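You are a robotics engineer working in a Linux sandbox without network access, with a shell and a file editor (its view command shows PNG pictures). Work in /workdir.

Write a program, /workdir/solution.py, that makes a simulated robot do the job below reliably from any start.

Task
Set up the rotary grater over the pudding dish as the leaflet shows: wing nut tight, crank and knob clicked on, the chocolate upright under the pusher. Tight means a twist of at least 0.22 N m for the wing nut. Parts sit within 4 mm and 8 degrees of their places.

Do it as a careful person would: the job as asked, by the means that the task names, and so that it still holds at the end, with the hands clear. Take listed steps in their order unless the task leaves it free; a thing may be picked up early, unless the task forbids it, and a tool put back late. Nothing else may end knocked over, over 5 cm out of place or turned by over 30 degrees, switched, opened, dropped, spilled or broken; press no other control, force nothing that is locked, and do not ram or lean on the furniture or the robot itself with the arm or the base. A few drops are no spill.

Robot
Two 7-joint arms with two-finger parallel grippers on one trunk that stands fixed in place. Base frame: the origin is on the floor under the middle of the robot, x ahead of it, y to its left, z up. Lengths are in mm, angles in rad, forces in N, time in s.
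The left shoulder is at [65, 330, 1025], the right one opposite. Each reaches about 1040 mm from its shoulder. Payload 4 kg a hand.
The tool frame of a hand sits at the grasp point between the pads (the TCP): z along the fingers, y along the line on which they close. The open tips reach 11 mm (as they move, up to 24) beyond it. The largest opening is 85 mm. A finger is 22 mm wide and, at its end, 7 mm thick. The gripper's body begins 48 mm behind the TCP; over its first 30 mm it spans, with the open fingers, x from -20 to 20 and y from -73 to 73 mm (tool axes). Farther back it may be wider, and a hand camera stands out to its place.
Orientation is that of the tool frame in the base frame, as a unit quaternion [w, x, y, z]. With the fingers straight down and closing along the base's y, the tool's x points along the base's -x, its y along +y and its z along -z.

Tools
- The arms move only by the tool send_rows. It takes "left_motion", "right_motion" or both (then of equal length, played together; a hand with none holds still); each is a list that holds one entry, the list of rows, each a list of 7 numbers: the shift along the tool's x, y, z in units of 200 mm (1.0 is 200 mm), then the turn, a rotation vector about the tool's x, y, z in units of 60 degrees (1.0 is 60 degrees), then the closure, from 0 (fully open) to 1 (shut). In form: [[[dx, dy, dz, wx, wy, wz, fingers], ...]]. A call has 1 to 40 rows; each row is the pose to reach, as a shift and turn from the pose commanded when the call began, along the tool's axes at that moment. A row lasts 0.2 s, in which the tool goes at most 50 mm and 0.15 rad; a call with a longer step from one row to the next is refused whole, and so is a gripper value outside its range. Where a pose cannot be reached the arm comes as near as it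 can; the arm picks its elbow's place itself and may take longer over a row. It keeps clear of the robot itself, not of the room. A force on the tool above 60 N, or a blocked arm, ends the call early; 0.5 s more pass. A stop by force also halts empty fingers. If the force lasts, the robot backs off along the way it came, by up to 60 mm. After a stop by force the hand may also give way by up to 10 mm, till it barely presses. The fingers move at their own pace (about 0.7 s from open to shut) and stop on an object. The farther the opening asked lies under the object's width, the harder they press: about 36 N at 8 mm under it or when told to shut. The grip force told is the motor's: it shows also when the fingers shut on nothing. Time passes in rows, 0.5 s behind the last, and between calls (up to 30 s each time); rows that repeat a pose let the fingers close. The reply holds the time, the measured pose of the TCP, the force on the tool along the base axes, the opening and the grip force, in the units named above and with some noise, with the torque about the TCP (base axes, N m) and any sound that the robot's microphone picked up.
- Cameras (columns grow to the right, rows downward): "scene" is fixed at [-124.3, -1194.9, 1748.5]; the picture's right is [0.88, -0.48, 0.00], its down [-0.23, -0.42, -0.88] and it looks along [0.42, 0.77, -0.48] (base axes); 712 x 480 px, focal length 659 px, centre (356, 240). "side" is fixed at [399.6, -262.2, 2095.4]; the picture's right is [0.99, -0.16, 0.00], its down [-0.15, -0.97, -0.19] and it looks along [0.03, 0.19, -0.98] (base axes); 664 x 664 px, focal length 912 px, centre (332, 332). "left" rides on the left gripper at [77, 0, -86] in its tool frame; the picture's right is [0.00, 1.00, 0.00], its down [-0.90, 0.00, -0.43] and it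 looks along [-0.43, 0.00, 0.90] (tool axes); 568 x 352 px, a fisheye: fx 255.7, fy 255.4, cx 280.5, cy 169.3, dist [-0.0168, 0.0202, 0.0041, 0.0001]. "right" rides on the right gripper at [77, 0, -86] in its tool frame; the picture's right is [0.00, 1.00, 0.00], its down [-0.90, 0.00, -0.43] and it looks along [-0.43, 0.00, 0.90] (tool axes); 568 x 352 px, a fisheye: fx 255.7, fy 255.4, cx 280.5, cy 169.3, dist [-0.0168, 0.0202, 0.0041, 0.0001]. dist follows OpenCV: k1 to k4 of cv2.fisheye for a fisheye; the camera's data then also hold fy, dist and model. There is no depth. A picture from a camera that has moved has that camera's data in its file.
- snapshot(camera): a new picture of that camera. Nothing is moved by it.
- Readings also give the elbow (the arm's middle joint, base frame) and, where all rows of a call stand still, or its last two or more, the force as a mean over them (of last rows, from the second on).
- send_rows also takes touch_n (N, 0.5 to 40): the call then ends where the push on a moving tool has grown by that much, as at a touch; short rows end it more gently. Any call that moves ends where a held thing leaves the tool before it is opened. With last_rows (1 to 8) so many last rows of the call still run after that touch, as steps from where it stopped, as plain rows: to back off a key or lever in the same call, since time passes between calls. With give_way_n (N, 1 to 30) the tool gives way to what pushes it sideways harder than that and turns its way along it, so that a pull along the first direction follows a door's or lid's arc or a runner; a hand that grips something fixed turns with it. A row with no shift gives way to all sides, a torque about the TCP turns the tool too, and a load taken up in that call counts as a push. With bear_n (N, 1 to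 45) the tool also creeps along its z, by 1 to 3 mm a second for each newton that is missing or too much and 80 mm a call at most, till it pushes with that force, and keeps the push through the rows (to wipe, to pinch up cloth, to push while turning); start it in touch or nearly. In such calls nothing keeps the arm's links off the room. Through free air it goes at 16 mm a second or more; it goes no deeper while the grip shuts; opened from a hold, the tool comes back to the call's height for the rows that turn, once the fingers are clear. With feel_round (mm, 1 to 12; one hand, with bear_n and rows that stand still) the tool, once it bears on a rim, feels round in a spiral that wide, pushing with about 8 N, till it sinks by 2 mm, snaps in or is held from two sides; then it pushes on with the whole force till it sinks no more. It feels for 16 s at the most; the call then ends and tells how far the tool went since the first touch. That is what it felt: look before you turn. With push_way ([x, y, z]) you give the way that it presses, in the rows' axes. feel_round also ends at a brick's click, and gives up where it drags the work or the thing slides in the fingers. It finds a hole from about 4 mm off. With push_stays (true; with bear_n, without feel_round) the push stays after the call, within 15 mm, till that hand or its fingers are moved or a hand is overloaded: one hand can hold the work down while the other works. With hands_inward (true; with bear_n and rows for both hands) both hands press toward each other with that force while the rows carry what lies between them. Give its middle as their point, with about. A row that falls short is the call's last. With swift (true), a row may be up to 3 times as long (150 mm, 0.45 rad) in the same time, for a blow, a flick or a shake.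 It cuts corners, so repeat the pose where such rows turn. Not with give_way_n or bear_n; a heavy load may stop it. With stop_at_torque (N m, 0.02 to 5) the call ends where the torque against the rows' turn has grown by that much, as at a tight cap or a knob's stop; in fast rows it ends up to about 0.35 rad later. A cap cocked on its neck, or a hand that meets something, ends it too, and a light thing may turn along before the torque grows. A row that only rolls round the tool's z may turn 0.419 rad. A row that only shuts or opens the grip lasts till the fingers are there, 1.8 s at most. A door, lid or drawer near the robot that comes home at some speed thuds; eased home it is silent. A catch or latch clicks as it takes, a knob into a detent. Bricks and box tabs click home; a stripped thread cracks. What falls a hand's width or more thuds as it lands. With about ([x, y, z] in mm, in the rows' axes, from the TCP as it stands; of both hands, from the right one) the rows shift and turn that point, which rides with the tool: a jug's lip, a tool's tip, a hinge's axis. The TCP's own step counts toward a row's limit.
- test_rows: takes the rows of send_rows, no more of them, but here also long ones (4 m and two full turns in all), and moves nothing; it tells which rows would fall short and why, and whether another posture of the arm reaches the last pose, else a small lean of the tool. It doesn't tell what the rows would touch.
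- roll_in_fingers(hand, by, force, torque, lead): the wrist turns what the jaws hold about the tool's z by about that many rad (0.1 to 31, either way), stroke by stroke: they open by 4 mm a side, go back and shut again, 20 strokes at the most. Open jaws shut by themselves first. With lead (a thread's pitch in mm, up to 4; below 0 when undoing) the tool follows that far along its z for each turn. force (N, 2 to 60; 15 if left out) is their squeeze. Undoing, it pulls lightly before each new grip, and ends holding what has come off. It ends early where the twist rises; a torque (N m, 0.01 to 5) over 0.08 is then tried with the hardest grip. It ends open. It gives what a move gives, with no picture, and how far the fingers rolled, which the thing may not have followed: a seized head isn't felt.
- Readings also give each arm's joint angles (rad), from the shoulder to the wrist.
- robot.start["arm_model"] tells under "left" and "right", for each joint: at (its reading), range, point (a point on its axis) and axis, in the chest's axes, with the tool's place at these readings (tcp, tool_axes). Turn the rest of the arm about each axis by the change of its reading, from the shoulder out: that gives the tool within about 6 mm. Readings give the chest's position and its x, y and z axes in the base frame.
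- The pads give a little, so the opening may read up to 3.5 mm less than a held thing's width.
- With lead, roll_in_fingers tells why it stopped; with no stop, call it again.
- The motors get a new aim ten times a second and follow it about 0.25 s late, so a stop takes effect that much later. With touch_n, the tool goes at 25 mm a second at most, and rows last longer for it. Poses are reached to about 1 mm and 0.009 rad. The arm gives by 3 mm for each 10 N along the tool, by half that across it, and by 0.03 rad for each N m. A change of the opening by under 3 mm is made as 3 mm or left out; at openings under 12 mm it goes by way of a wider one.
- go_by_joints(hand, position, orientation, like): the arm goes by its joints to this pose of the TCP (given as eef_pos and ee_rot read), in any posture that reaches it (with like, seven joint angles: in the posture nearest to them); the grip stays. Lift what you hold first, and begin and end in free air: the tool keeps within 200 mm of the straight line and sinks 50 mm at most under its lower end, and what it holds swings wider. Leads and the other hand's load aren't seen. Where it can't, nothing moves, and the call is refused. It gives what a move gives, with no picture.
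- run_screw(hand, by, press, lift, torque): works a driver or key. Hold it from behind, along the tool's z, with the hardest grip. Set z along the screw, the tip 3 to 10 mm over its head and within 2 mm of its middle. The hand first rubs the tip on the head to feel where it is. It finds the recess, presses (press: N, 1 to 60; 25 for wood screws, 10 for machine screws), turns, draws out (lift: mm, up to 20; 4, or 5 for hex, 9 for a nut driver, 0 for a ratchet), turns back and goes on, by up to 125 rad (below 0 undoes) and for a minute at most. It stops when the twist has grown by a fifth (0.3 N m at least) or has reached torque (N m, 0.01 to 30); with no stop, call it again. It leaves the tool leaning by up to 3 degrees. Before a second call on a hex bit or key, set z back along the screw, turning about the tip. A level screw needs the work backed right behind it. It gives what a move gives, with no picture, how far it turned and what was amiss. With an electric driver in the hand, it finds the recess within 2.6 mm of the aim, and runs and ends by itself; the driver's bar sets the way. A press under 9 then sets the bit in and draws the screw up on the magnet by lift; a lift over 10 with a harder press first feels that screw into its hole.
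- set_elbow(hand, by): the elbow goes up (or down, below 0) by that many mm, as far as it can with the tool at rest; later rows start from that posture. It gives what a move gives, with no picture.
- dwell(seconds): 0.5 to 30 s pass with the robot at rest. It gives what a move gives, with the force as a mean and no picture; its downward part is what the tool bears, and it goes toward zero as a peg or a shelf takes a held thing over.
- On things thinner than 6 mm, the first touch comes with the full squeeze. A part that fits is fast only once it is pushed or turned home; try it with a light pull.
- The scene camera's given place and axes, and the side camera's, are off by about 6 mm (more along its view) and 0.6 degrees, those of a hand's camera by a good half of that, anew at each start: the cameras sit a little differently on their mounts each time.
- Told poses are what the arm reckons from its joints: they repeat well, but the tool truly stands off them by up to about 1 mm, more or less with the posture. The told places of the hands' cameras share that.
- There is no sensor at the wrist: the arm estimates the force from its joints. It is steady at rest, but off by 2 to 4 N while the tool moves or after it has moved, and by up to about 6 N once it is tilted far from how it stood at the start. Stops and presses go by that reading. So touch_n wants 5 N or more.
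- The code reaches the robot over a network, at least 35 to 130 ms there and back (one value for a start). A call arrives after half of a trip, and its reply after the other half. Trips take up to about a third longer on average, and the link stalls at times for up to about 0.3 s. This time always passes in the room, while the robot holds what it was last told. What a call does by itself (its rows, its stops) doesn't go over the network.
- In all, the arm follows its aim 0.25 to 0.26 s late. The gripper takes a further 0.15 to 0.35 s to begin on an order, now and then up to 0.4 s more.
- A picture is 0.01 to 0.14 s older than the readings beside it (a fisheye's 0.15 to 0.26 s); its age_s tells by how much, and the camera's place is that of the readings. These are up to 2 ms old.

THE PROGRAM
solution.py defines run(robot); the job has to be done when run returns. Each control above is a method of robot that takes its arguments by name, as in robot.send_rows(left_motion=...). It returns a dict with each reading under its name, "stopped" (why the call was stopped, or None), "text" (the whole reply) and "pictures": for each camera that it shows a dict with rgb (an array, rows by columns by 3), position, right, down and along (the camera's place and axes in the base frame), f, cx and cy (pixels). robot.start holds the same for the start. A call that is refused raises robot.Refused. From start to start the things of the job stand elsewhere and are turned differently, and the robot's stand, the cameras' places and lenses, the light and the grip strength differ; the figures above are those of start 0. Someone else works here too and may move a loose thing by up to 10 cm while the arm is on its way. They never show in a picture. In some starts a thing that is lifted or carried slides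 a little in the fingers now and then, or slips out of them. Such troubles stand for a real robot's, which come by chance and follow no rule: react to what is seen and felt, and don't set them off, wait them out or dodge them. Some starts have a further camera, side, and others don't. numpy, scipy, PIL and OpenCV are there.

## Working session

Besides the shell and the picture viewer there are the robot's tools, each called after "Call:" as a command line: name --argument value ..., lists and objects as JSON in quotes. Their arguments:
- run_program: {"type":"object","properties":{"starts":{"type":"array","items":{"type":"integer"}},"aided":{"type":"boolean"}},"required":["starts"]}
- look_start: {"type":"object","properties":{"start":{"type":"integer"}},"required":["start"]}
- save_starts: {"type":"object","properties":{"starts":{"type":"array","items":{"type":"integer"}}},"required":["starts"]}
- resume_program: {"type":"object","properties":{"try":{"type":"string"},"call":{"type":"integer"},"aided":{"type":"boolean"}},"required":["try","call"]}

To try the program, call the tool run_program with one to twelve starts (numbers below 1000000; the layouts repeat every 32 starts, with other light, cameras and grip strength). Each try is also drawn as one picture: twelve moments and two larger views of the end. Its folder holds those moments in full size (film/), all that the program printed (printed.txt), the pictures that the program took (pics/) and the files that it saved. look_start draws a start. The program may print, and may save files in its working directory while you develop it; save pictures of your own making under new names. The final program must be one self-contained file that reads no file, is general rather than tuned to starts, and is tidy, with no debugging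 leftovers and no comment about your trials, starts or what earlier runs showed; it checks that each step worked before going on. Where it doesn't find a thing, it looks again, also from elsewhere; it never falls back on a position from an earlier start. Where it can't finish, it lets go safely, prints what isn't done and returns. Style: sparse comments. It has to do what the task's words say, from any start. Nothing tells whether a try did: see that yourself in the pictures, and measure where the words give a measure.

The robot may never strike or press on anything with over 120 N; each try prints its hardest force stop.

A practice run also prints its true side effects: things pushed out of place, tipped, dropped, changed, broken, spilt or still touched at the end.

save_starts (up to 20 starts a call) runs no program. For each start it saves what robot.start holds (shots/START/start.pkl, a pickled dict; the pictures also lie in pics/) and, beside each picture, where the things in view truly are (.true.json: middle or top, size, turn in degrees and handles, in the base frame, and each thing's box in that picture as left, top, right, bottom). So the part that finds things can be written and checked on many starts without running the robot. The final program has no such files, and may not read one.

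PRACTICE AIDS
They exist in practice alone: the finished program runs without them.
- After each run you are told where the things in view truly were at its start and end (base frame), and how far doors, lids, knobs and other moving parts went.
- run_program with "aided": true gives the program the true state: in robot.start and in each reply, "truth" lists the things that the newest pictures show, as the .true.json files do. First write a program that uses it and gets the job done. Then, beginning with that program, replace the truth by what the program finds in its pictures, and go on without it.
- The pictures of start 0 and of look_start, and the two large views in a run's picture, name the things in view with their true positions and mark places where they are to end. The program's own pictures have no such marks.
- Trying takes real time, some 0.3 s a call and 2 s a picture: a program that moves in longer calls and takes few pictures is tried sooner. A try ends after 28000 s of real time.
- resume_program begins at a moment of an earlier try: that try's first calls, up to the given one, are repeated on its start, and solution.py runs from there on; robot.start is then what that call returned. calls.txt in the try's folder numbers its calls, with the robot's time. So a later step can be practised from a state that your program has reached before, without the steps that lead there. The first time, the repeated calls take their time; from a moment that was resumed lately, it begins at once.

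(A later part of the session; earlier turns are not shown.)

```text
truly, at the start (base frame, mm): grater base middle [511.0, 71.0, 927.0], turned -95.0 degrees; grater housing middle [558.0, 249.0, 965.0], turned 77.0 degrees; thick washer middle [494.0, -75.0, 904.0], turned -10.0 degrees; pudding dish middle [696.0, 243.0, 918.0], turned -88.0 degrees; grater drum middle [704.0, 143.0, 929.0], turned -98.0 degrees; grater hopper middle [637.0, -33.0, 920.0], turned 56.0 degrees; chocolate chunk middle [448.0, -97.0, 915.0], turned 61.0 degrees; grater pusher middle [723.0, -151.0, 928.0], turned -176.0 degrees; wing nut middle [524.0, -131.0, 909.0], turned 62.0 degrees; grater crank middle [596.0, -131.0, 915.0], turned -107.0 degrees; crank knob middle [619.0, 75.0, 912.0], turned 142.0 degrees; small burner cap middle [619.0, -352.0, 931.0], turned -90.0 degrees; front left knob middle [493.0, -424.0, 921.0], turned to 0.0 degrees (shut 0.0, open 160.0); small burner crown middle [619.0, -352.0, 923.0], turned -90.0 degrees; pan support middle [619.0, -352.0, 931.0], turned -90.0 degrees; oven mode dial middle [385.0, -329.0, 808.0], turned to 0.0 degrees (shut 0.0, open 270.0)
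truly, at the end (base frame, mm): grater base middle [510.0, 71.0, 927.0], turned -95.0 degrees; grater housing middle [501.0, 39.0, 983.0], turned -95.0 degrees; thick washer middle [466.0, 44.0, 929.0], turned -35.0 degrees; pudding dish middle [528.0, 106.0, 927.0], turned 118.0 degrees; grater drum middle [523.0, 38.0, 1007.0], turned -6.0 degrees; grater hopper middle [522.0, 40.0, 1057.0], turned 85.0 degrees; chocolate chunk middle [523.0, 39.0, 1045.0], turned 85.0 degrees; grater pusher middle [521.0, 41.0, 1088.0], turned -95.0 degrees; wing nut middle [465.0, 44.0, 942.0], turned 25.0 degrees; grater crank middle [519.0, -9.0, 984.0], turned -10.0 degrees; crank knob middle [519.0, -21.0, 956.0], turned -4.0 degrees; fridge door middle [361.0, 631.0, 1262.0], turned to 0.0 degrees (shut 0.0, open 112.0); oven mode dial middle [385.0, -329.0, 808.0], turned to 0.0 degrees (shut 0.0, open 270.0); front left knob middle [493.0, -424.0, 921.0], turned to 0.0 degrees (shut 0.0, open 160.0); back left knob middle [493.0, -477.0, 921.0], turned to 0.0 degrees (shut 0.0, open 160.0)
truly, parts that move: front left knob turns from 0 (shut) to 160 (open) degrees: 0 at the start, 0 to 0 on the way, 0 at the end; oven mode dial turns from 0 (shut) to 270 (open) degrees: 0 at the start, 0 to 0 on the way, 0 at the end; top left drawer unit drawer slides from 0 (shut) to 470 (open) mm: 0 at the start, 0 to 0 on the way, 0 at the end; back left knob turns from 0 (shut) to 160 (open) degrees: 0 at the start, 0 to 0 on the way, 0 at the end; fridge door turns from 0 (shut) to 112 (open) degrees: 0 at the start, 0 to 0 on the way, 0 at the end; second left drawer unit drawer slides from 0 (shut) to 470 (open) mm: 0 at the start, 0 to 0 on the way, 0 at the end
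landing [-1.6 -2.4 -3.2] true [  0.2  -2.  -13. ] -3.0
landing [-1.6  0.1 12. ] true [ -2.1   0.8 -12. ] 16.0
landing [-0.4 -1.5  5.2] true [ -0.9  -1.1 -13. ] 6.0
landing [ 0.   0.5 -1. ] true [  0.9   1.1 -12. ] 0.0
the grater is set up
summary turns6.19 set_down:knob choc[-1.6 -2.4 -3.2] set_down:hopper set_down:chocolate choc[-1.6  0.1 12. ] set_down:hopper set_down:chocolate choc[-0.4 -1.5  5.2] set_down:hopper set_down:chocolate choc[ 0.   0.5 -1. ]
calls 1053 real 1847 loose set()

start 27: the program ran to its end; ended at 1810 s after 1068 calls; force stops 0; side effects: none; picture: runs/049_start27/film.png
truly, at the start (base frame, mm): grater base middle [549.0, 18.0, 927.0], turned -90.0 degrees; grater housing middle [486.0, 220.0, 965.0], turned 110.0 degrees; thick washer middle [422.0, 51.0, 904.0], turned 99.0 degrees; pudding dish middle [646.0, 215.0, 918.0], turned 154.0 degrees; grater drum middle [705.0, 92.0, 929.0], turned -82.0 degrees; grater hopper middle [670.0, -47.0, 920.0], turned -153.0 degrees; chocolate chunk middle [475.0, -136.0, 915.0], turned -172.0 degrees; grater pusher middle [446.0, -21.0, 928.0], turned 166.0 degrees; wing nut middle [494.0, 141.0, 909.0], turned 6.0 degrees; grater crank middle [643.0, -216.0, 915.0], turned -163.0 degrees; crank knob middle [580.0, -113.0, 912.0], turned 121.0 degrees; fridge door middle [361.0, 581.0, 1262.0], turned to 0.0 degrees (shut 0.0, open 112.0)
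truly, at the end (base frame, mm): grater base middle [549.0, 17.0, 927.0], turned -90.0 degrees; grater housing middle [543.0, -15.0, 983.0], turned -90.0 degrees; thick washer middle [508.0, -13.0, 929.0], turned 58.0 degrees; pudding dish middle [564.0, 55.0, 927.0], turned 7.0 degrees; grater drum middle [565.0, -13.0, 1007.0], turned -179.0 degrees; grater hopper middle [566.0, -12.0, 1057.0], turned -90.0 degrees; chocolate chunk middle [567.0, -11.0, 1045.0], turned 178.0 degrees; grater pusher middle [567.0, -11.0, 1088.0], turned 90.0 degrees; wing nut middle [507.0, -13.0, 942.0], turned -22.0 degrees; grater crank middle [565.0, -61.0, 984.0], turned -162.0 degrees; crank knob middle [565.0, -73.0, 956.0], turned 180.0 degrees; fridge door middle [361.0, 581.0, 1262.0], turned to 0.0 degrees (shut 0.0, open 112.0); oven mode dial middle [385.0, -379.0, 808.0], turned to 0.0 degrees (shut 0.0, open 270.0); front left knob middle [493.0, -474.0, 921.0], turned to 0.0 degrees (shut 0.0, open 160.0)
truly, parts that move: fridge door turns from 0 (shut) to 112 (open) degrees: 0 at the start, 0 to 0 on the way, 0 at the end; oven mode dial turns from 0 (shut) to 270 (open) degrees: 0 at the start, 0 to 0 on the way, 0 at the end; front left knob turns from 0 (shut) to 160 (open) degrees: 0 at the start, 0 to 0 on the way, 0 at the end; top left drawer unit drawer slides from 0 (shut) to 470 (open) mm: 0 at the start, 0 to 0 on the way, 0 at the end; back left knob turns from 0 (shut) to 160 (open) degrees: 0 at the start, 0 to 0 on the way, 0 at the end; second left drawer unit drawer slides from 0 (shut) to 470 (open) mm: 0 at the start, 0 to 0 on the way, 0 at the end
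landing [  0.1   0.5 -10.9] true [  1.  -0. -12.] -15.0
landing [-1.9  0.8 -8.6] true [ -3.  -0. -12.] -11.0
landing [-1.5  1.   0.6] true [ -1.   2. -12.] 0.0
landing [-0.4  1.  -2.5] true [ -1.   1. -12.] -2.0
the grater is set up
summary turns6.22 choc[  0.1   0.5 -10.9] set_down:hopper set_down:chocolate choc[-1.9  0.8 -8.6] set_down:hopper set_down:chocolate choc[-1.5  1.   0.6] set_down:hopper set_down:chocolate choc[-0.4  1.  -2.5]
calls 1068 real 1940 loose set()
```

```bash
cd /workdir && ls && cat tr.sh && wc -l src/*.py && cat src/m_job.py
```

```text
crop.py
dev.py
dev_tail.py
dry.py
dryt.py
e1.py
ed.py
exp_carry.py
exp_drop.py
exp_fall.py
exp_land.py
exp_look.py
exp_ring.py
lay.py
m1.py
m2.py
m3.py
m4.py
m5.py
mk.sh
mkp.sh
mont.py
p1.py
p10.py
p11.py
p12.py
p13.py
p14.py
p15.py
p16.py
p2.py
p3.py
p4.py
p5.py
p6.py
p7.py
p8.py
p9.py
pics
plib.py
py
runs
shots
simw.py
solution.py
src
src_031
src_032
src_035
src_037
src_038
src_040
src_043
src_046
start0
stress.py
tr.sh
v
xlib.py
#!/bin/bash
# tr.sh RUN START [FROM TO] : without range, no call lines
f=/workdir/runs/$(printf %03d $1)_start$2/trace.txt
if [ -z "$3" ]; then grep -v '^\[[0-9]* [0-9]*s\] *\. ' $f; else awk -v a=$3 -v b=$4 '{n=substr($1,2)+0} n>=a && n<=b' $f; fi | sed -E 's/^\[([0-9]+) [0-9]+s\] +/\1 /; s/ +/ /g; s/\[ /[/g; s/ \]/]/g; s/; the commanded pose[^|]*//; s/the force on the tool changed by as much as was asked/TOUCH/; s/\(right hand\)|\(left hand\)//g' | cut -c1-${W:-190}
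   149 src/a_geom.py
   111 src/b_view.py
   164 src/c_parts.py
   315 src/d_see.py
    92 src/e_kin.py
   202 src/f_room.py
    96 src/g_arm.py
   268 src/h_plan.py
   142 src/i_cell.py
   251 src/j_watch.py
   110 src/k_handle.py
   104 src/l_next.py
   434 src/m_job.py
  2438 total


# ---------------------------------------------------------------- the job

SWING = 58
TIGHT = 0.42


class Wrench:
    """An arm at work on the wing nut; its swing round the stud is in degrees, and falls as the nut goes on."""

    def __init__(self, arm, base, tilt):
        self.arm, self.base, self.tilt, self.stud = arm, base, tilt, base @ STUD
        self.idle, self.narrowest, self.upset = self.twist(), np.inf, False

    @property
    def swing(self):
        return heading((inv(self.base) @ self.arm.T)[:3, 2]) - 90

    @property
    def pried(self):
        """Do the wings force the pads off the hub? That takes over twice the twist that is asked for."""
        return self.narrowest + 1.1 < self.arm.opening < 27

    def twist(self):
        """The torque on the hand about the stud, in N m."""
        lever = (self.arm.T - self.stud)[:3, 3] / 1000
        return (self.arm.moment + np.cross(lever, self.arm.force))[2]

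    def at(self, swing):
        return wrench(self.base, swing, self.tilt)

    def swings(self, to, step):
        return np.linspace(self.swing, to, int(abs(to - self.swing) / step) + 2)[1:].tolist()

    def way(self, to):
        return [self.at(swing) for swing in self.swings(to, 8) + [to] * 2]

    def grip(self, swing):
        self.arm.check(self.arm.follow(self.way(swing)))
        self.arm.open_to(0, self.at(swing))
        self.narrowest, self.upset = self.arm.opening, self.arm.opening < 12

    def drive(self, to, piece):
        """Turn the nut, `piece` degrees at a time, until it resists; true if it ends early."""
        for goal in self.swings(to, piece):
            turns = [turn(EZ, swing - self.swing) for swing in self.swings(goal, 8) + [goal] * 3]
            reply = self.arm.follow([self.stud @ R @ inv(self.stud) @ self.arm.T for R in turns], stop_at_torque=0.9)
            self.narrowest = min(self.narrowest, self.arm.opening)
            self.upset = self.narrowest < 12 or "out of reach" in reply["text"]
            if reply["stopped"] or self.upset or self.pried or self.twist() - self.idle > TIGHT + 0.12:
                return True
        return False

    def lag(self, expected):
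        """By how many degrees the gripped wings trail the pads."""
        if self.arm.opening > 31:
            return np.clip(expected + 4, 60, 85)
        return 11 if self.arm.opening < 18 else np.degrees(np.arcsin(self.arm.opening / 34.2)) - 6

    def release(self):
        """Open the fingers; gives the twist that this lets off, which is free of the reading's own bias."""
        loaded = self.twist()
        self.arm.open_to(46)
        self.idle = self.twist()
        return loaded - self.idle

    def holds_again(self, end):
        """Take the nut once more and turn it the last bit to this swing; true if it resists again."""
        end = max(end, -SWING - 2)
        self.grip(min(end + 10, SWING))
        self.drive(end, 12)
        blocked = self.pried or bool(self.arm.cell.reply["stopped"])
        return (self.release() > TIGHT - 0.08 or blocked) and not self.upset


class Job(Strategy):
    def __init__(self, robot):
        super().__init__(robot)
        self.tight, self.screwed, self.landings, self.unseen = False, 0, 0, set()

    def aim(self, plan, own_turn):
        """Look at the held part and its seat; gives the seat, with the part's own turn in it."""
        arm, name = plan.arm, plan.name
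        view = arm.look()
        self.locate_in_hand(view, arm)
        self.locate_assembly(view, plan.goal.pose[:3, 3] + 0.4 * plan.goal.out)
        if name == "knob":
            self.locate_crank(view)
        self.watch(view)
        seat = seat_of(name, self.at, self.loose) @ own_turn
        if name == "knob":
            seat[:3, :3] = (self.at["housing"] @ SEATS["crank"].pose @ own_turn)[:3, :3]
        far, turned = gap(seat @ inv(arm.held), plan.goal.pose @ inv(plan.held))
        if (far > 8 or turned > 10) and not any(Planner(self, name, self.at).places(arm.held, plan.width, [plan.goal._replace(pose=seat)])):
            raise Trouble(f"the {name} has shifted in the fingers")
        return seat

    def insert(self, arm, seat, aside):
        """Slide the held part along its axis into its seat, or else back out. It is aimed `aside` mm farther from
        the camera, the way in which a picture tells least."""
        name, way, lead, slack = arm.holds, -seat[:3, 2], SEATS[arm.holds].lead, SEATS[arm.holds].slack
        sight = seat[:3, 3] - lead * way - (arm.T @ EYE)[:3, 3]
        T = moved(seat @ inv(arm.held), aside * unit(sight - (sight @ way) * way))

        def short():
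            if arm.opening < arm.width - 5:
                raise Trouble(f"the {name} has slipped out of the fingers")
            return (T[:3, 3] - arm.T[:3, 3]) @ way

        arm.go(moved(T, (4 - lead) * way), step=5, rest=2, touch_n=10)
        arm.move(moved(T, (0 if name == "chocolate" else 4) * way), step=1.5, touch_n=7)
        if short() > slack - 0.5 and name != "knob":
            arm.slide(-2 * way)
            arm.follow([arm.T] * 3, bear_n=8, feel_round=4, push_way=(way @ arm.T[:3, :3]).tolist())
        if short() < slack:
            return True
        arm.go(moved(arm.T, (short() - lead) * way), step=5)
        return False

    def back_drum(self, plan):
        other, found = self.other(plan.arm), self.backing_pose(plan, self.at)
        if found is None:
            raise Trouble("the other hand can't get behind the drum")
        (T, posture), out = found, self.at["drum"][:3, 2]
        other.open_to(36)
        self.travel(other, moved(T, 10 * out + 60 * EZ), posture)
        other.go(moved(T, 10 * out), step=8, touch_n=12)
        other.move(moved(T, -4 * out), step=1, touch_n=5)
        other.slide(0.8 * out)

    def click_on(self, arm, way):
        """Press with both hands toward each other until the part snaps on; if no snap is heard, try it with a pull."""
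        name, ways = arm.holds, {arm: way, self.other(arm): -way}
        idle = {hand: hand.force for hand in ways}

        def push(hand):
            return (idle[hand] - hand.force) @ ways[hand]

        def press(steps):
            self.call("send_rows", **{hand.side + "_motion": hand.rows([moved(hand.T, d * ways[hand])] * 3) for hand, d in steps.items()})

        for force in np.arange(7, 48 if name == "crank" else 32, 4):
            if not self.snapped:
                press({hand: np.clip(0.4 * (force - push(hand)), -2, 4) for hand in ways})
        for _ in range(4):
            if max(map(push, ways)) > 3:
                press({hand: -0.35 * max(push(hand) + 1, 0) for hand in ways})
        if self.snapped:
            return True
        T = arm.T
        arm.move(moved(T, -SEATS[name].lead * way), step=1, touch_n=6)
        if arm.opening < arm.width - 5:
            raise Trouble(f"the {name} has slipped out of the fingers")
        return gap(T, arm.T)[0] < 6

    def seat(self, plan):
        arm, name, other = plan.arm, plan.name, self.other(plan.arm)
        own_turn = inv(seat_of(name, self.at, self.loose)) @ plan.goal.pose
        self.fetch(plan)
        if name in CLICKED:
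            self.back_drum(plan)
        for aside in (0, 1.5, -1.5, 0):
            seat, self.snapped = self.aim(plan, own_turn), False
            done = self.insert(arm, seat, aside) and (name not in CLICKED or self.click_on(arm, -seat[:3, 2]))
            if done:
                break
        if name in CLICKED:
            other.move(moved(other.T, 10 * self.at["drum"][:3, 2]), step=5)
            self.withdraw(other)
        if not done:
            self.set_aside(name)
            raise Trouble(f"the {name} doesn't go in")
        if name == "knob":
            self.at["crank"] = self.at["housing"] @ SEATS["crank"].pose
            plumb = self.at["crank"] @ SEATS["knob"].pose
            arm.slide(plumb[:3, 3] - seat[:3, 3], step=2, touch_n=10)
            seat = plumb
        self.loose.discard(name)
        arm.holds, self.at[name] = None, moved(seat, -27.3 * EZ) if name == "chocolate" else seat
        self.let_go(arm)
        self.confirm(name, [arm.look()])
        if name == "chocolate":
            self.check_landing(arm)

    def check_landing(self, arm):
        """The chocolate falls the last bit and may bounce aside or askew; then it comes out again, after the hopper."""
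        arm.open_to(85)
        views = self.look_at(arm, apply(self.at["chocolate"], 30 * EZ), heading(arm.T[:3, 0]), 90, 160)
        if views and self.landings < 5:
            for T in [moved(arm.T, vec(*d, 0)) for d in circle(16, 8)]:  # seen from all round, only its top stays sharp
                arm.move(T, touch_n=12)
                views.append(arm.look())
            x, y, twist = self.locate_chocolate(views)
            if np.hypot(x, 0.65 * y) > 2.9 or abs(twist) > 5.3:
                self.landings += 1
                self.loose |= {"hopper", "chocolate"}

    def sits(self, name, views):
        """Do the pictures show the part in its seat?"""
        T = self.at[name]
        if name == "chocolate":  # in the dark chute it shows no edges
            return right_colour(views, name, T, self.at) and self.sits("hopper", views)
        match = polish(views, name, refit(views, name, T, self.at, SEATED, WIDE[1:]), self.at, SEATED)
        return match.share > (0.4 if right_colour(views, name, T, self.at) else 0.55) and apart(name, match.pose, T)[0] < 5

    def confirm(self, name, views):
        """Make sure that the part is in its seat; it counts as loose again if it shows elsewhere."""
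        T = self.at[name]
        if self.sits(name, views) or any(self.sits(name, self.look_closely(centre(name, T), *side)) for side in THREE_SIDES):
            return
        self.loose.add(name)
        self.missing.add(name)
        self.find_missing()
        if name not in self.missing:
            raise Trouble(f"the {name} isn't in its place")
        self.loose.discard(name)
        self.put(name, T)
        self.unseen.add(name)

    def nut_postures(self):
        """The arm and lean that turn the wing nut most easily, and the posture to begin in."""
        base, points, best = self.at["base"], cloud({k: T for k, T in self.at.items() if k not in ("nut", "washer", "base")}), (np.inf,)
        for arm, tilt in product(self.arms, (45, 50, 40)):
            poses = [wrench(base, 0, tilt) @ shift(z=-45)] + [wrench(base, swing, tilt) for swing in (0, 30, SWING, 30, 0, -30, -SWING)]
            space = self.space(arm, points, hand_balls(46), alone=True)
            Q, cost = space.thread([space.postures(T, 14) for T in poses], arm.q)
            free = min(hand_clearance(T, 46, points) for T in poses)
            if free > 3 and Q:
                strokes = [wrench(base, SWING * np.sin(a), tilt) for a in np.arange(0, 11, np.pi / 10)]
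                cost += 20 / free + abs(tilt - 45) / 2 + max(60 - space.elbow_room(Q[0], strokes), 0) / 2
                best = min(best, (cost + 12 * self.setbacks["dish", arm], arm, tilt, Q[0]), key=lambda option: option[0])
        if len(best) == 1:
            raise Lost("there is no room to turn the wing nut")
        return best[1:]

    def tighten(self):
        """Turn the wing nut stroke by stroke, taking it now by its hub, now by its wing tips."""
        arm, tilt, posture = self.nut_postures()
        self.busy = arm
        self.park(self.other(arm))
        arm.open_to(46)
        self.travel(arm, wrench(self.at["base"], 0, tilt) @ shift(z=-45), posture)
        view = arm.look()
        self.locate_assembly(view, self.at["nut"][:3, 3])
        self.locate_wings(view)
        hand, careful, on_tips = Wrench(arm, self.at["base"], tilt), False, 0
        wings = heading((inv(hand.base) @ self.at["nut"])[:3, 0]) - 90
        arm.go(hand.at(0), step=5, touch_n=12)
        for _ in range(50):
            wings, careful = (wings + SWING - 18) % 180 - SWING + 18, careful or self.screwed > 5.2 * 360
            start = min(wings, SWING)
            if self.space(arm).elbow_room(arm.q, hand.way(start) + [hand.at(s) for s in np.linspace(start, -SWING, 12)]) < 0:
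                self.setbacks["dish", arm] += 1
                break
            hand.grip(start)
            if hand.upset:
                hand.release()
                break
            on_tips = on_tips + 1 if careful and arm.opening > 25 else 0
            if on_tips:  # under load the wing tips slide on the pads
                stopped = hand.drive(start - 24, 6.5)
            else:
                stopped = hand.drive(-SWING, 12.5 if careful else 180)
            lag, pried, strain = hand.lag(wings - start), hand.pried, hand.release()
            self.screwed += max(wings - hand.swing - lag, 0)
            wings = hand.swing + lag
            self.at["nut"] = hand.stud @ shift(z=max(20.6 - self.screwed / 360, 14.5)) @ turn(EZ, wings + 90)
            careful = careful or (stopped or strain > TIGHT) and self.screwed > 4 * 360
            if careful and not hand.upset:
                self.tight = pried or strain > TIGHT and hand.holds_again(hand.swing - 5) or on_tips > 2 and hand.holds_again(-SWING - 2)
            if self.tight or hand.upset:
                break
        arm.follow(hand.way(np.clip(hand.swing, -40, 40)))
        arm.go(arm.T @ shift(z=-25), step=8)
        self.withdraw(arm)
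        if hand.narrowest < 12 and self.screwed < 180:
            view = arm.look()
            self.locate_assembly(view, self.at["nut"][:3, 3])
            self.confirm("nut", [view])
        if not self.tight:
            raise Trouble("the wing nut isn't tight yet") if self.screwed < 15 * 360 else Lost("the wing nut's thread doesn't take")

    def turn_base(self):
        """Slide the base round by its post until its stud is on the robot's side; first clear the room for that."""
        base, others = self.at["base"], {k: T for k, T in self.at.items() if k != "base"}
        points, offsets = cloud(others), plane(np.arange(-24, 25, 4), np.arange(-24, 25, 4), 0).reshape(-1, 3)
        spots = base[:3, 3] + offsets
        room = np.minimum(cKDTree(points * (1, 1, 0)).query(spots * (1, 1, 0))[0], room_gap(self.walls, spots))
        best = (np.minimum(room, 118) - 0.15 * np.linalg.norm(offsets, axis=1)).argmax()
        if room[best] < 110:
            name = min(self.loose, key=lambda k: np.linalg.norm((apply(others[k], CLOUD[k]) - spots[best])[:, :2], axis=1).min())
            return self.set_aside(name, disc(spots[best], 120))

        def way(base, by):
            return [pose(spots[best]) @ turn(EZ, a) @ pose(R=base[:3, :3]) for a in np.linspace(0, by, int(abs(by) / 6) + 2)]

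        options, short_way = [(np.inf,)], wrap(-90 - heading(base[:3, 0]))
        for arm, S, tilt, by in product(self.arms, spins(4), (0, 20, -20), (short_way, short_way - 360 * np.sign(short_way))):
            grip = POST @ S @ pinch(across(0, 16), tilt, 22, 12)
            poses = [moved(base @ grip, 70 * EZ), base @ grip] + [T @ grip for T in way(base, by)[::-4][::-1]]
            if abs(by) < 200 and min(hand_clearance(T, 40, points) for T in poses) > 8:
                space = self.space(arm, points, hand_balls(40), alone=True)
                Q, cost = space.thread([space.postures(T, 14) for T in poses], arm.q)
                cost += max(60 - space.elbow_room(Q[0], poses), 0) / 2 if Q else 0
                options.append((cost + abs(tilt) / 5 + 12 * self.setbacks["housing", arm], arm, grip, by, Q))
        if min(option[0] for option in options) == np.inf:
            raise Lost("the base can't be turned")
        _, arm, grip, by, Q = min(options, key=lambda option: option[0])
        self.busy = arm
        self.park(self.other(arm))
        arm.open_to(40)
        self.travel(arm, moved(base @ grip, 70 * EZ), Q[0])
        view = arm.look()
        self.locate_assembly(view, (base @ POST)[:3, 3])
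        self.watch(view)
        if self.missing:
            raise Trouble("something has been moved")
        base = self.at["base"]
        arm.go(base @ grip, step=5, touch_n=10)
        self.missing.add("base")
        arm.open_to(0)
        if abs(arm.opening - 22) > 4:
            raise Trouble("the fingers have missed the post")
        arm.go(moved(arm.T, 12 * EZ), step=3, rest=2)
        arm.check(arm.follow([moved(T @ grip, 4 * EZ) for T in way(base, by)[:1] * 3 + way(base, by) + way(base, by)[-1:]]))
        self.put("base", way(base, by)[-1])
        arm.move(moved(arm.T, -12 * EZ), step=3, rest=2)
        arm.open_to(40)
        arm.go(moved(arm.T, 70 * EZ), step=10)
        self.locate_assembly(arm.look(), (self.at["base"] @ POST)[:3, 3])

    def recover(self):
        """After a mishap: give up what has slipped out, and get the empty hands clear."""
        for arm in self.arms:
            if arm.holds and arm.opening < arm.width - 5:
                self.missing.add(arm.holds)
                arm.holds = None
            if not arm.holds:
                if arm.closure > 0.99:
                    arm.open_to(min(85, arm.opening + PLAY))
                self.withdraw(arm)

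    def fell_into_seat(self, name):
        before, seat = self.at[name], seat_of(name, self.at, self.loose)
        if name in (*CLICKED, "chocolate") or np.linalg.norm((centre(name, before) - centre(name, seat))[:2]) > 45:
            return False
        views, self.at[name] = self.look_closely(centre(name, seat)), seat
        if views and name == "nut":
            self.locate_wings(views[0])
        if self.sits(name, views):
            return True
        self.at[name] = before
        return False

    def find_again(self, name):
        if name in self.missing and name in self.at and "base" not in self.missing and self.fell_into_seat(name):
            self.loose.discard(name)
            return self.missing.discard(name)
        self.find_missing()
        if self.missing:
            raise Lost(f"can't find the {' and the '.join(sorted(self.missing))}")

    def step(self):
        """Do the next thing; false when nothing is left."""
        name = next((name for name in SEATS if name in self.loose), None)
        held = next((arm.holds for arm in self.arms if arm.holds), None)
        if not self.oriented:
            self.get_bearings()
        elif held and (held != name or "base" in self.missing):
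            self.set_aside(held)
        elif self.missing and not held:
            self.find_again(name)
        elif name == "housing" and not held and abs(wrap(heading(self.at["base"][:3, 0]) + 90)) > 35:
            self.turn_base()
        elif "chocolate" in self.loose and not held and self.aloft("chocolate"):
            self.loose.add("hopper")
            self.set_aside("hopper" if self.aloft("hopper") else "chocolate")
        elif "nut" not in self.loose and not self.tight:
            self.tighten()
        elif name:
            plan, mounts = self.next_move(name)
            self.seat(plan) if mounts else self.set_down(plan)
        else:
            return self.inspect()
        return True

    def inspect(self):
        """A last look at the whole; true if something has come loose."""
        views = self.look_closely(centre("hopper", self.at["hopper"]), 0, 65)
        for name in ("dish", "crank", "knob", "hopper", "pusher"):
            self.unseen.discard(name)
            self.confirm(name, views)
        return bool(self.loose)

    def do(self):
        troubles, troubled = Counter(), False
        while True:
            try:
                if troubled:
                    self.recover()
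                troubled, self.busy = False, None
                if not self.step():
                    return
            except (Trouble, self.robot.Refused) as trouble:
                print("trying again:", trouble)
                name, troubled = next((name for name in SEATS if name in self.loose), None), True
                troubles[name] += 1
                self.setbacks[name, self.busy] += troubles[name] > 1 or "arm" in str(trouble)
                if troubles[name] > 9:
                    raise Lost("too many things went wrong")

    def finish(self):
        """Put down what is still held, take the hands clear, and tell what isn't done."""
        for arm in self.arms if self.room else ():
            with suppress(Trouble, self.robot.Refused):
                if arm.holds:
                    self.lower(arm)
                self.recover()
                self.park(arm)
        undone = [f"the {name} isn't mounted" for name in SEATS if name in self.loose]
        undone += [f"the {name} can't be seen in its place" for name in sorted(self.unseen - self.loose)]
        undone += ["the wing nut isn't tight"] * (not self.tight)
        print("not done: " + "; ".join(undone) if undone else "the grater is set up")


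def run(robot):
    job = Job(robot)
    try:
        job.do()
    except Lost as reason:
        print("giving up:", reason)
    finally:
        job.finish()
```

```bash
cd /workdir && wc -l runs/049_start11/trace.txt && cat runs/049_start11/printed.txt | tail -60; cat exp_land.py
```

```text
1361 runs/049_start11/trace.txt
trying again: the housing has slipped out of the fingers
trying again: the knob can't be seen where expected
trying again: the knob has slipped out of the fingers
landing [-0.   0.5  1.8] true [  1.  -1. -12.] 4.0
landing [-1.  -2.5 -0.1] true [ -1.  -2. -13.] 0.0
trying again: the fingers have missed the chocolate
trying again: the fingers have missed the chocolate
trying again: the hopper has slipped out of the fingers
trying again: the hopper doesn't go in
CAP
summary turns6.38 find_missing find_missing set_down:knob choc[-0.   0.5  1.8] set_down:hopper set_down:chocolate choc[-1.  -2.5 -0.1] set_down:hopper set_down:chocolate find_missing set_down:chocolate find_missing find_missing set_down:hopper
calls 1272 real 2574 loose {'pusher', 'chocolate', 'hopper'}

_rng = np.random.default_rng(int(time.time() * 1000) % 100000)
_insert1 = Job.insert
def _insert(self, arm, seat, aside):
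    if arm.holds == 'chocolate' and self.landings < 3:
        tw, dx = _rng.uniform(-10, 10), _rng.uniform(-2.2, 2.2)
        log('JITTER', tw, dx)
        seat = moved(seat, dx * self.at['housing'][:3, 0]) @ turn(EZ, tw)
    return _insert1(self, arm, seat, aside)
Job.insert = _insert
_loc1 = Job.locate_chocolate
def _loc(self, views):
    arm = self.busy; at = dict(self.at); more = []
    mid = moved(views[0].told @ inv(EYE), -27 * EZ)
    for d in circle(14, 8):
        arm.move(moved(mid, vec(*d, 0)), touch_n=12); more.append(arm.look())
    arm.slide(27 * EZ)
    t = self.robot.truth
    with open('ch.pkl', 'ab') as o: pickle.dump(dict(at=at, mount=arm.mount, far=[(v.pic, v.screen) for v in views], near=[(v.pic, v.screen) for v in more], truth=t, landing=self.landings), o)
    r = _loc1(self, views)
    if 'chocolate' in t: print('landing', np.round(r, 1), 'true', (vec(*t['chocolate']['centre']) - t['hopper']['centre']) @ at['housing'][:3, :3], wrap(t['chocolate']['yaw'] - t['hopper']['yaw'], 90))
    return (9, 0, 0) if self.landings < 3 else r
Job.locate_chocolate = _loc
```

```bash
cd /workdir && W=220 ./tr.sh 49 11 | tail -150 | cut -c1-220
```

```text
751 step
751 next_move chocolate
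751 next_move -> <chocolate right c10 w22 lean 30/30 cam 0.5 n6 to [500.1 -8.2 1058.]> True
751 seat <chocolate right c10 w22 lean 30/30 cam 0.5 n6 to [500.1 -8.2 1058.]>
751 take <chocolate right c10 w22 lean 30/30 cam 0.5 n6 to [500.1 -8.2 1058.]>
758 locate chocolate M(0.65,53.0) True moved [-0.1 -0.2 0.] 0.1deg err [-0.2 -0.4 0.] tilt 0 yaw 90.0
768 aim <chocolate right c10 w22 lean 30/30 cam 0.5 n6 to [500.1 -8.2 1058.]> 
770 locate_in_hand chocolate M(0.79,34.0) 0.79 moved [0.1 -0. 0.1] 0.7deg err [-0.3 -0.5 0.1] tilt 1 yaw 89.0
770 locate_assembly base M(0.83,86.33848721344208) moved [-0.4 0.5 -0.] 0.2deg err [-0.7 1.3 0.4] tilt 0 yaw -92.0
770 JITTER -8.680021750972426 0.8945359133281925
770 insert right 
772 insert -> True
772 let_go right
777 sits hopper M(0.85,80.0) moved [-0. -1. 2.4] 2.8deg err [-0.2 0.3 0.2] tilt 0 yaw -91.0
777 sits chocolate M(0.85,80.0) moved [0. 0. 0.] 0.0deg err [1.8 -0.7 1.7] tilt 5 yaw 89.0
830 locate_chocolate -1.00 -2.50 -0.12 true [-1. -2. -13.]
830 step
830 lay_anew hopper 
830 lay_anew -> <hopper left c74 w42 lean 10/10 cam 0.2 n7 to [396. -221. 900.]>
830 set_down <hopper left c74 w42 lean 10/10 cam 0.2 n7 to [396. -221. 900.]>
830 take <hopper left c74 w42 lean 10/10 cam 0.2 n7 to [396. -221. 900.]>
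852 locate_in_hand hopper M(0.80,125.0) 0.80 moved [-0.7 -1.3 -2.3] 0.3deg err [-1.1 -0.5 1.1] tilt 0 yaw -90.0
855 let_go left
860 locate hopper M(0.88,149.0) True moved [-0.4 0.2 -0.] 0.1deg err [-1.3 -0.1 0.1] tilt 0 yaw -90.0
860 step
860 lay_anew chocolate 
860 lay_anew -> <chocolate left c23 w22 lean 10/10 cam 0.2 n5 to [441. -131. 900.]>
860 set_down <chocolate left c23 w22 lean 10/10 cam 0.2 n5 to [441. -131. 900.]>
860 take <chocolate left c23 w22 lean 10/10 cam 0.2 n5 to [441. -131. 900.]>
868 !! take Trouble('the fingers have missed the chocolate')
868 recover
870 step
870 find_missing
886 recognise base housing drum dish hopper crank pusher chocolate knob washer nut
886 missing {'chocolate'}
886 recognise base housing drum dish hopper crank pusher chocolate knob washer nut
886 missing {'chocolate'}
906 recognise base housing drum dish hopper crank pusher chocolate knob washer nut
906 found chocolate [442.1 -8.7 933.] [-0. -0. 1.] err [-59.9 -0.7 -111.] tilt 11 yaw 88.0
906 missing set()
906 examine chocolate
930 examined chocolate missing [442.1 -8.7 933.] [-0.0, -0.0, 1.0] err [-59.9 -0.7 -111.] tilt 11 yaw 88.0 [(0, 18, 0.43), (1, 18, 0.43), 0.47]
930 recognise base housing drum dish hopper crank pusher chocolate knob washer nut
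930 missing {'chocolate'}
958 recognise base housing drum dish hopper crank pusher chocolate knob washer nut
958 found chocolate [443.6 -8.6 929.2] [-0. -1. -0.] err [-58.4 -0.6 -114.8] tilt 11 yaw 88.0
958 missing set()
958 examine chocolate
977 examined chocolate [442.8 -5.6 929.2] [-0.0, -1.0, 0.0] err [-59.2 2.4 -114.8] tilt 11 yaw 88.0 [(0, 18, 0.4), (1, 18, 0.45), 0.53]
977 recognise base housing drum dish hopper crank pusher chocolate knob washer nut
977 missing set()
977 step
977 next_move hopper
977 shut_in chocolate
977 lay_anew chocolate 
977 lay_anew -> <chocolate right c49 w22 lean 20/70 cam 0.9 n11 to [396. 199. 900.]>
977 next_move -> <chocolate right c49 w22 lean 20/70 cam 0.9 n11 to [396. 199. 900.]> False
977 set_down <chocolate right c49 w22 lean 20/70 cam 0.9 n11 to [396. 199. 900.]>
977 take <chocolate right c49 w22 lean 20/70 cam 0.9 n11 to [396. 199. 900.]>
988 locate chocolate M(0.64,57.0) True moved [0.2 -0.2 0.] 0.8deg err [-59. 2.1 -114.8] tilt 11 yaw 88.0
991 !! take Trouble('the fingers have missed the chocolate')
991 recover
994 step
994 find_missing
1011 recognise base housing drum dish hopper crank pusher chocolate knob washer nut
1011 found chocolate [439.1 -7.2 929.2] [0. -1. 0.] err [-64.9 0.8 -114.8] tilt 10 yaw 89.0
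1011 missing set()
1011 examine chocolate
1031 examined chocolate missing [439.1 -7.2 929.2] [0.0, -1.0, 0.0] err [-64.9 0.8 -114.8] tilt 10 yaw 89.0 [(0, 18, 0.33), (1, 18, 0.4), 0.44]
1031 recognise base housing drum dish hopper crank pusher chocolate knob washer nut
1031 found chocolate [436.1 -9.8 933.] [-0. 0. 1.] err [-67.9 -1.8 -111.] tilt 10 yaw 89.0
1031 missing set()
1031 examine chocolate
1053 examined chocolate missing [436.1 -9.8 933.] [-0.0, 0.0, 1.0] err [-67.9 -1.8 -111.] tilt 10 yaw 89.0 [(0, 18, 0.35), (1, 18, 0.41), 0.42]
1071 recognise base housing drum dish hopper crank pusher chocolate knob washer nut
1071 missing {'chocolate'}
1071 recognise base housing drum dish hopper crank pusher chocolate knob washer nut
1071 missing {'chocolate'}
1095 recognise base housing drum dish hopper crank pusher chocolate knob washer nut
1095 missing {'chocolate'}
1095 recognise base housing drum dish hopper crank pusher chocolate knob washer nut
1095 missing {'chocolate'}
1120 recognise base housing drum dish hopper crank pusher chocolate knob washer nut
1120 found chocolate [434.8 -5.8 933.] [0. -0. 1.] err [-69.2 2.2 -111.] tilt 10 yaw 89.0
1120 missing set()
1120 examine chocolate
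1135 examined chocolate [437.5 -5.9 929.2] [1.0, -0.0, 0.0] err [-66.5 2.1 -114.8] tilt 10 yaw 89.0 [(0, 18, 0.46), (1, 0, 0.11), (1, 18, 0.39), 0.55]
1135 recognise base housing drum dish hopper crank pusher chocolate knob washer nut
1135 missing set()
1135 step
1135 next_move hopper
1135 next_move -> <hopper left c5 w42 lean 10/10 cam 0.2 n6 to [499.8 -7.7 1037.]> True
1135 seat <hopper left c5 w42 lean 10/10 cam 0.2 n6 to [499.8 -7.7 1037.]>
1135 take <hopper left c5 w42 lean 10/10 cam 0.2 n6 to [499.8 -7.7 1037.]>
1145 locate hopper M(0.85,133.0) True moved [0.4 -0.1 -0.] 0.1deg err [-0.9 -0.1 0.1] tilt 0 yaw -90.0
1151 !! seat Trouble('the hopper has slipped out of the fingers')
1151 recover
1154 step
1154 find_missing
1166 recognise base housing drum dish hopper crank pusher chocolate knob washer nut
1166 found hopper [469.4 -181. 920.9] [-0. -1. 0.] err [-1. 0. -0.1] tilt 90 yaw -100.0
1166 missing set()
1166 examine hopper
1185 examined hopper [469. -180.8 920.7] [0.0, 1.0, 0.0] err [-1.3 0.3 -0.3] tilt 90 yaw -100.0 [(0, 0, 0.41), (1, 0, 0.44), (2, 0, 0.71), (3, 0, 0.29), 0.73]
1185 recognise base housing drum dish hopper crank pusher chocolate knob washer nut
1185 missing set()
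1185 step
1185 next_move hopper
1185 next_move -> <hopper right c29 w47 lean 10/80 cam 1.0 n6 to [499.8 -7.7 1037.]> True
1185 seat <hopper right c29 w47 lean 10/80 cam 1.0 n6 to [499.8 -7.7 1037.]>
1185 take <hopper right c29 w47 lean 10/80 cam 1.0 n6 to [499.8 -7.7 1037.]>
1197 locate hopper M(0.90,154.0) True moved [0.6 0.2 0.1] 0.5deg err [-0.7 0.5 -0.3] tilt 90 yaw -100.0
1207 aim <hopper right c29 w47 lean 10/80 cam 1.0 n6 to [499.8 -7.7 1037.]> 
1209 locate_in_hand hopper M(0.81,122.0) 0.81 moved [-0.3 0.2 0.5] 0.6deg err [-0.7 0.3 0.4] tilt 0 yaw -91.0
1209 locate_assembly base M(0.64,20.365966205192024) moved [-9.1 0. -0.] 0.1deg err [-11.7 0.3 0.4] tilt 0 yaw -91.0
1209 insert right 
1214 insert -> False
1214 aim <hopper right c29 w47 lean 10/80 cam 1.0 n6 to [499.8 -7.7 1037.]> 
1216 locate_in_hand hopper M(0.88,125.0) 0.88 moved [-0.6 0.2 0.6] 0.1deg err [-0.8 0.7 0.2] tilt 0 yaw -91.0
1216 locate_assembly base M(0.49,18.126334612120928) moved [0. 0. 0.] 0.0deg err [-11.7 0.3 0.4] tilt 0 yaw -91.0
1216 insert right 1.50
1221 insert -> False
1221 aim <hopper right c29 w47 lean 10/80 cam 1.0 n6 to [499.8 -7.7 1037.]> 
1223 locate_in_hand hopper M(0.89,125.0) 0.89 moved [-0.1 0.1 -0.2] 0.1deg err [-0.7 0.6 -0.1] tilt 0 yaw -90.0
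1223 locate_assembly base M(0.33,25.087694883596765) moved [0. 0. 0.] 0.0deg err [-11.7 0.3 0.4] tilt 0 yaw -91.0
1223 insert right -1.50
1228 insert -> False
1228 aim <hopper right c29 w47 lean 10/80 cam 1.0 n6 to [499.8 -7.7 1037.]> 
1230 locate_in_hand hopper M(0.91,127.0) 0.91 moved [0.1 0.1 0.3] 0.1deg err [-0.5 0.2 0.5] tilt 1 yaw -92.0
1230 locate_assembly base M(0.79,16.642569502170822) moved [2.3 -0. 0.] 0.0deg err [-9.4 0.3 0.4] tilt 0 yaw -91.0
1230 insert right 
1235 insert -> False
1235 lay_anew hopper 
1235 lay_anew -> <hopper right c49 w47 lean 81/10 cam -0.2 n6 to [405.5 -146. 921.]>
1235 set_down <hopper right c49 w47 lean 81/10 cam -0.2 n6 to [405.5 -146. 921.]>
1243 locate_in_hand hopper M(0.91,127.98877631450596) 0.91 moved [0.2 -0.3 0.7] 0.4deg err [0.7 -0. 1.8] tilt 90 yaw -90.0
1246 let_go right
1250 examine hopper
1272 examined hopper [425.4 -145.2 921.1] [0.0, -1.0, -0.0] err [0. 0.8 0.1] tilt 90 yaw -90.0 [(0, 0, 0.49), (1, 0, 0.39), (2, 0, 0.75), (3, 0, 0.42), 0.75]
1272 !! seat Trouble("the hopper doesn't go in")
1272 recover
1272 step
1272 next_move hopper
1272 next_move -> <hopper left c31 w47 lean 10/80 cam 1.0 n6 to [493. -7.7 1037.]> True
1272 seat <hopper left c31 w47 lean 10/80 cam 1.0 n6 to [493. -7.7 1037.]>
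1272 take <hopper left c31 w47 lean 10/80 cam 1.0 n6 to [493. -7.7 1037.]>
1272 finish
1272 recover
1272 CAP
1272 END 2497.1 loose {'pusher', 'chocolate', 'hopper'}
```

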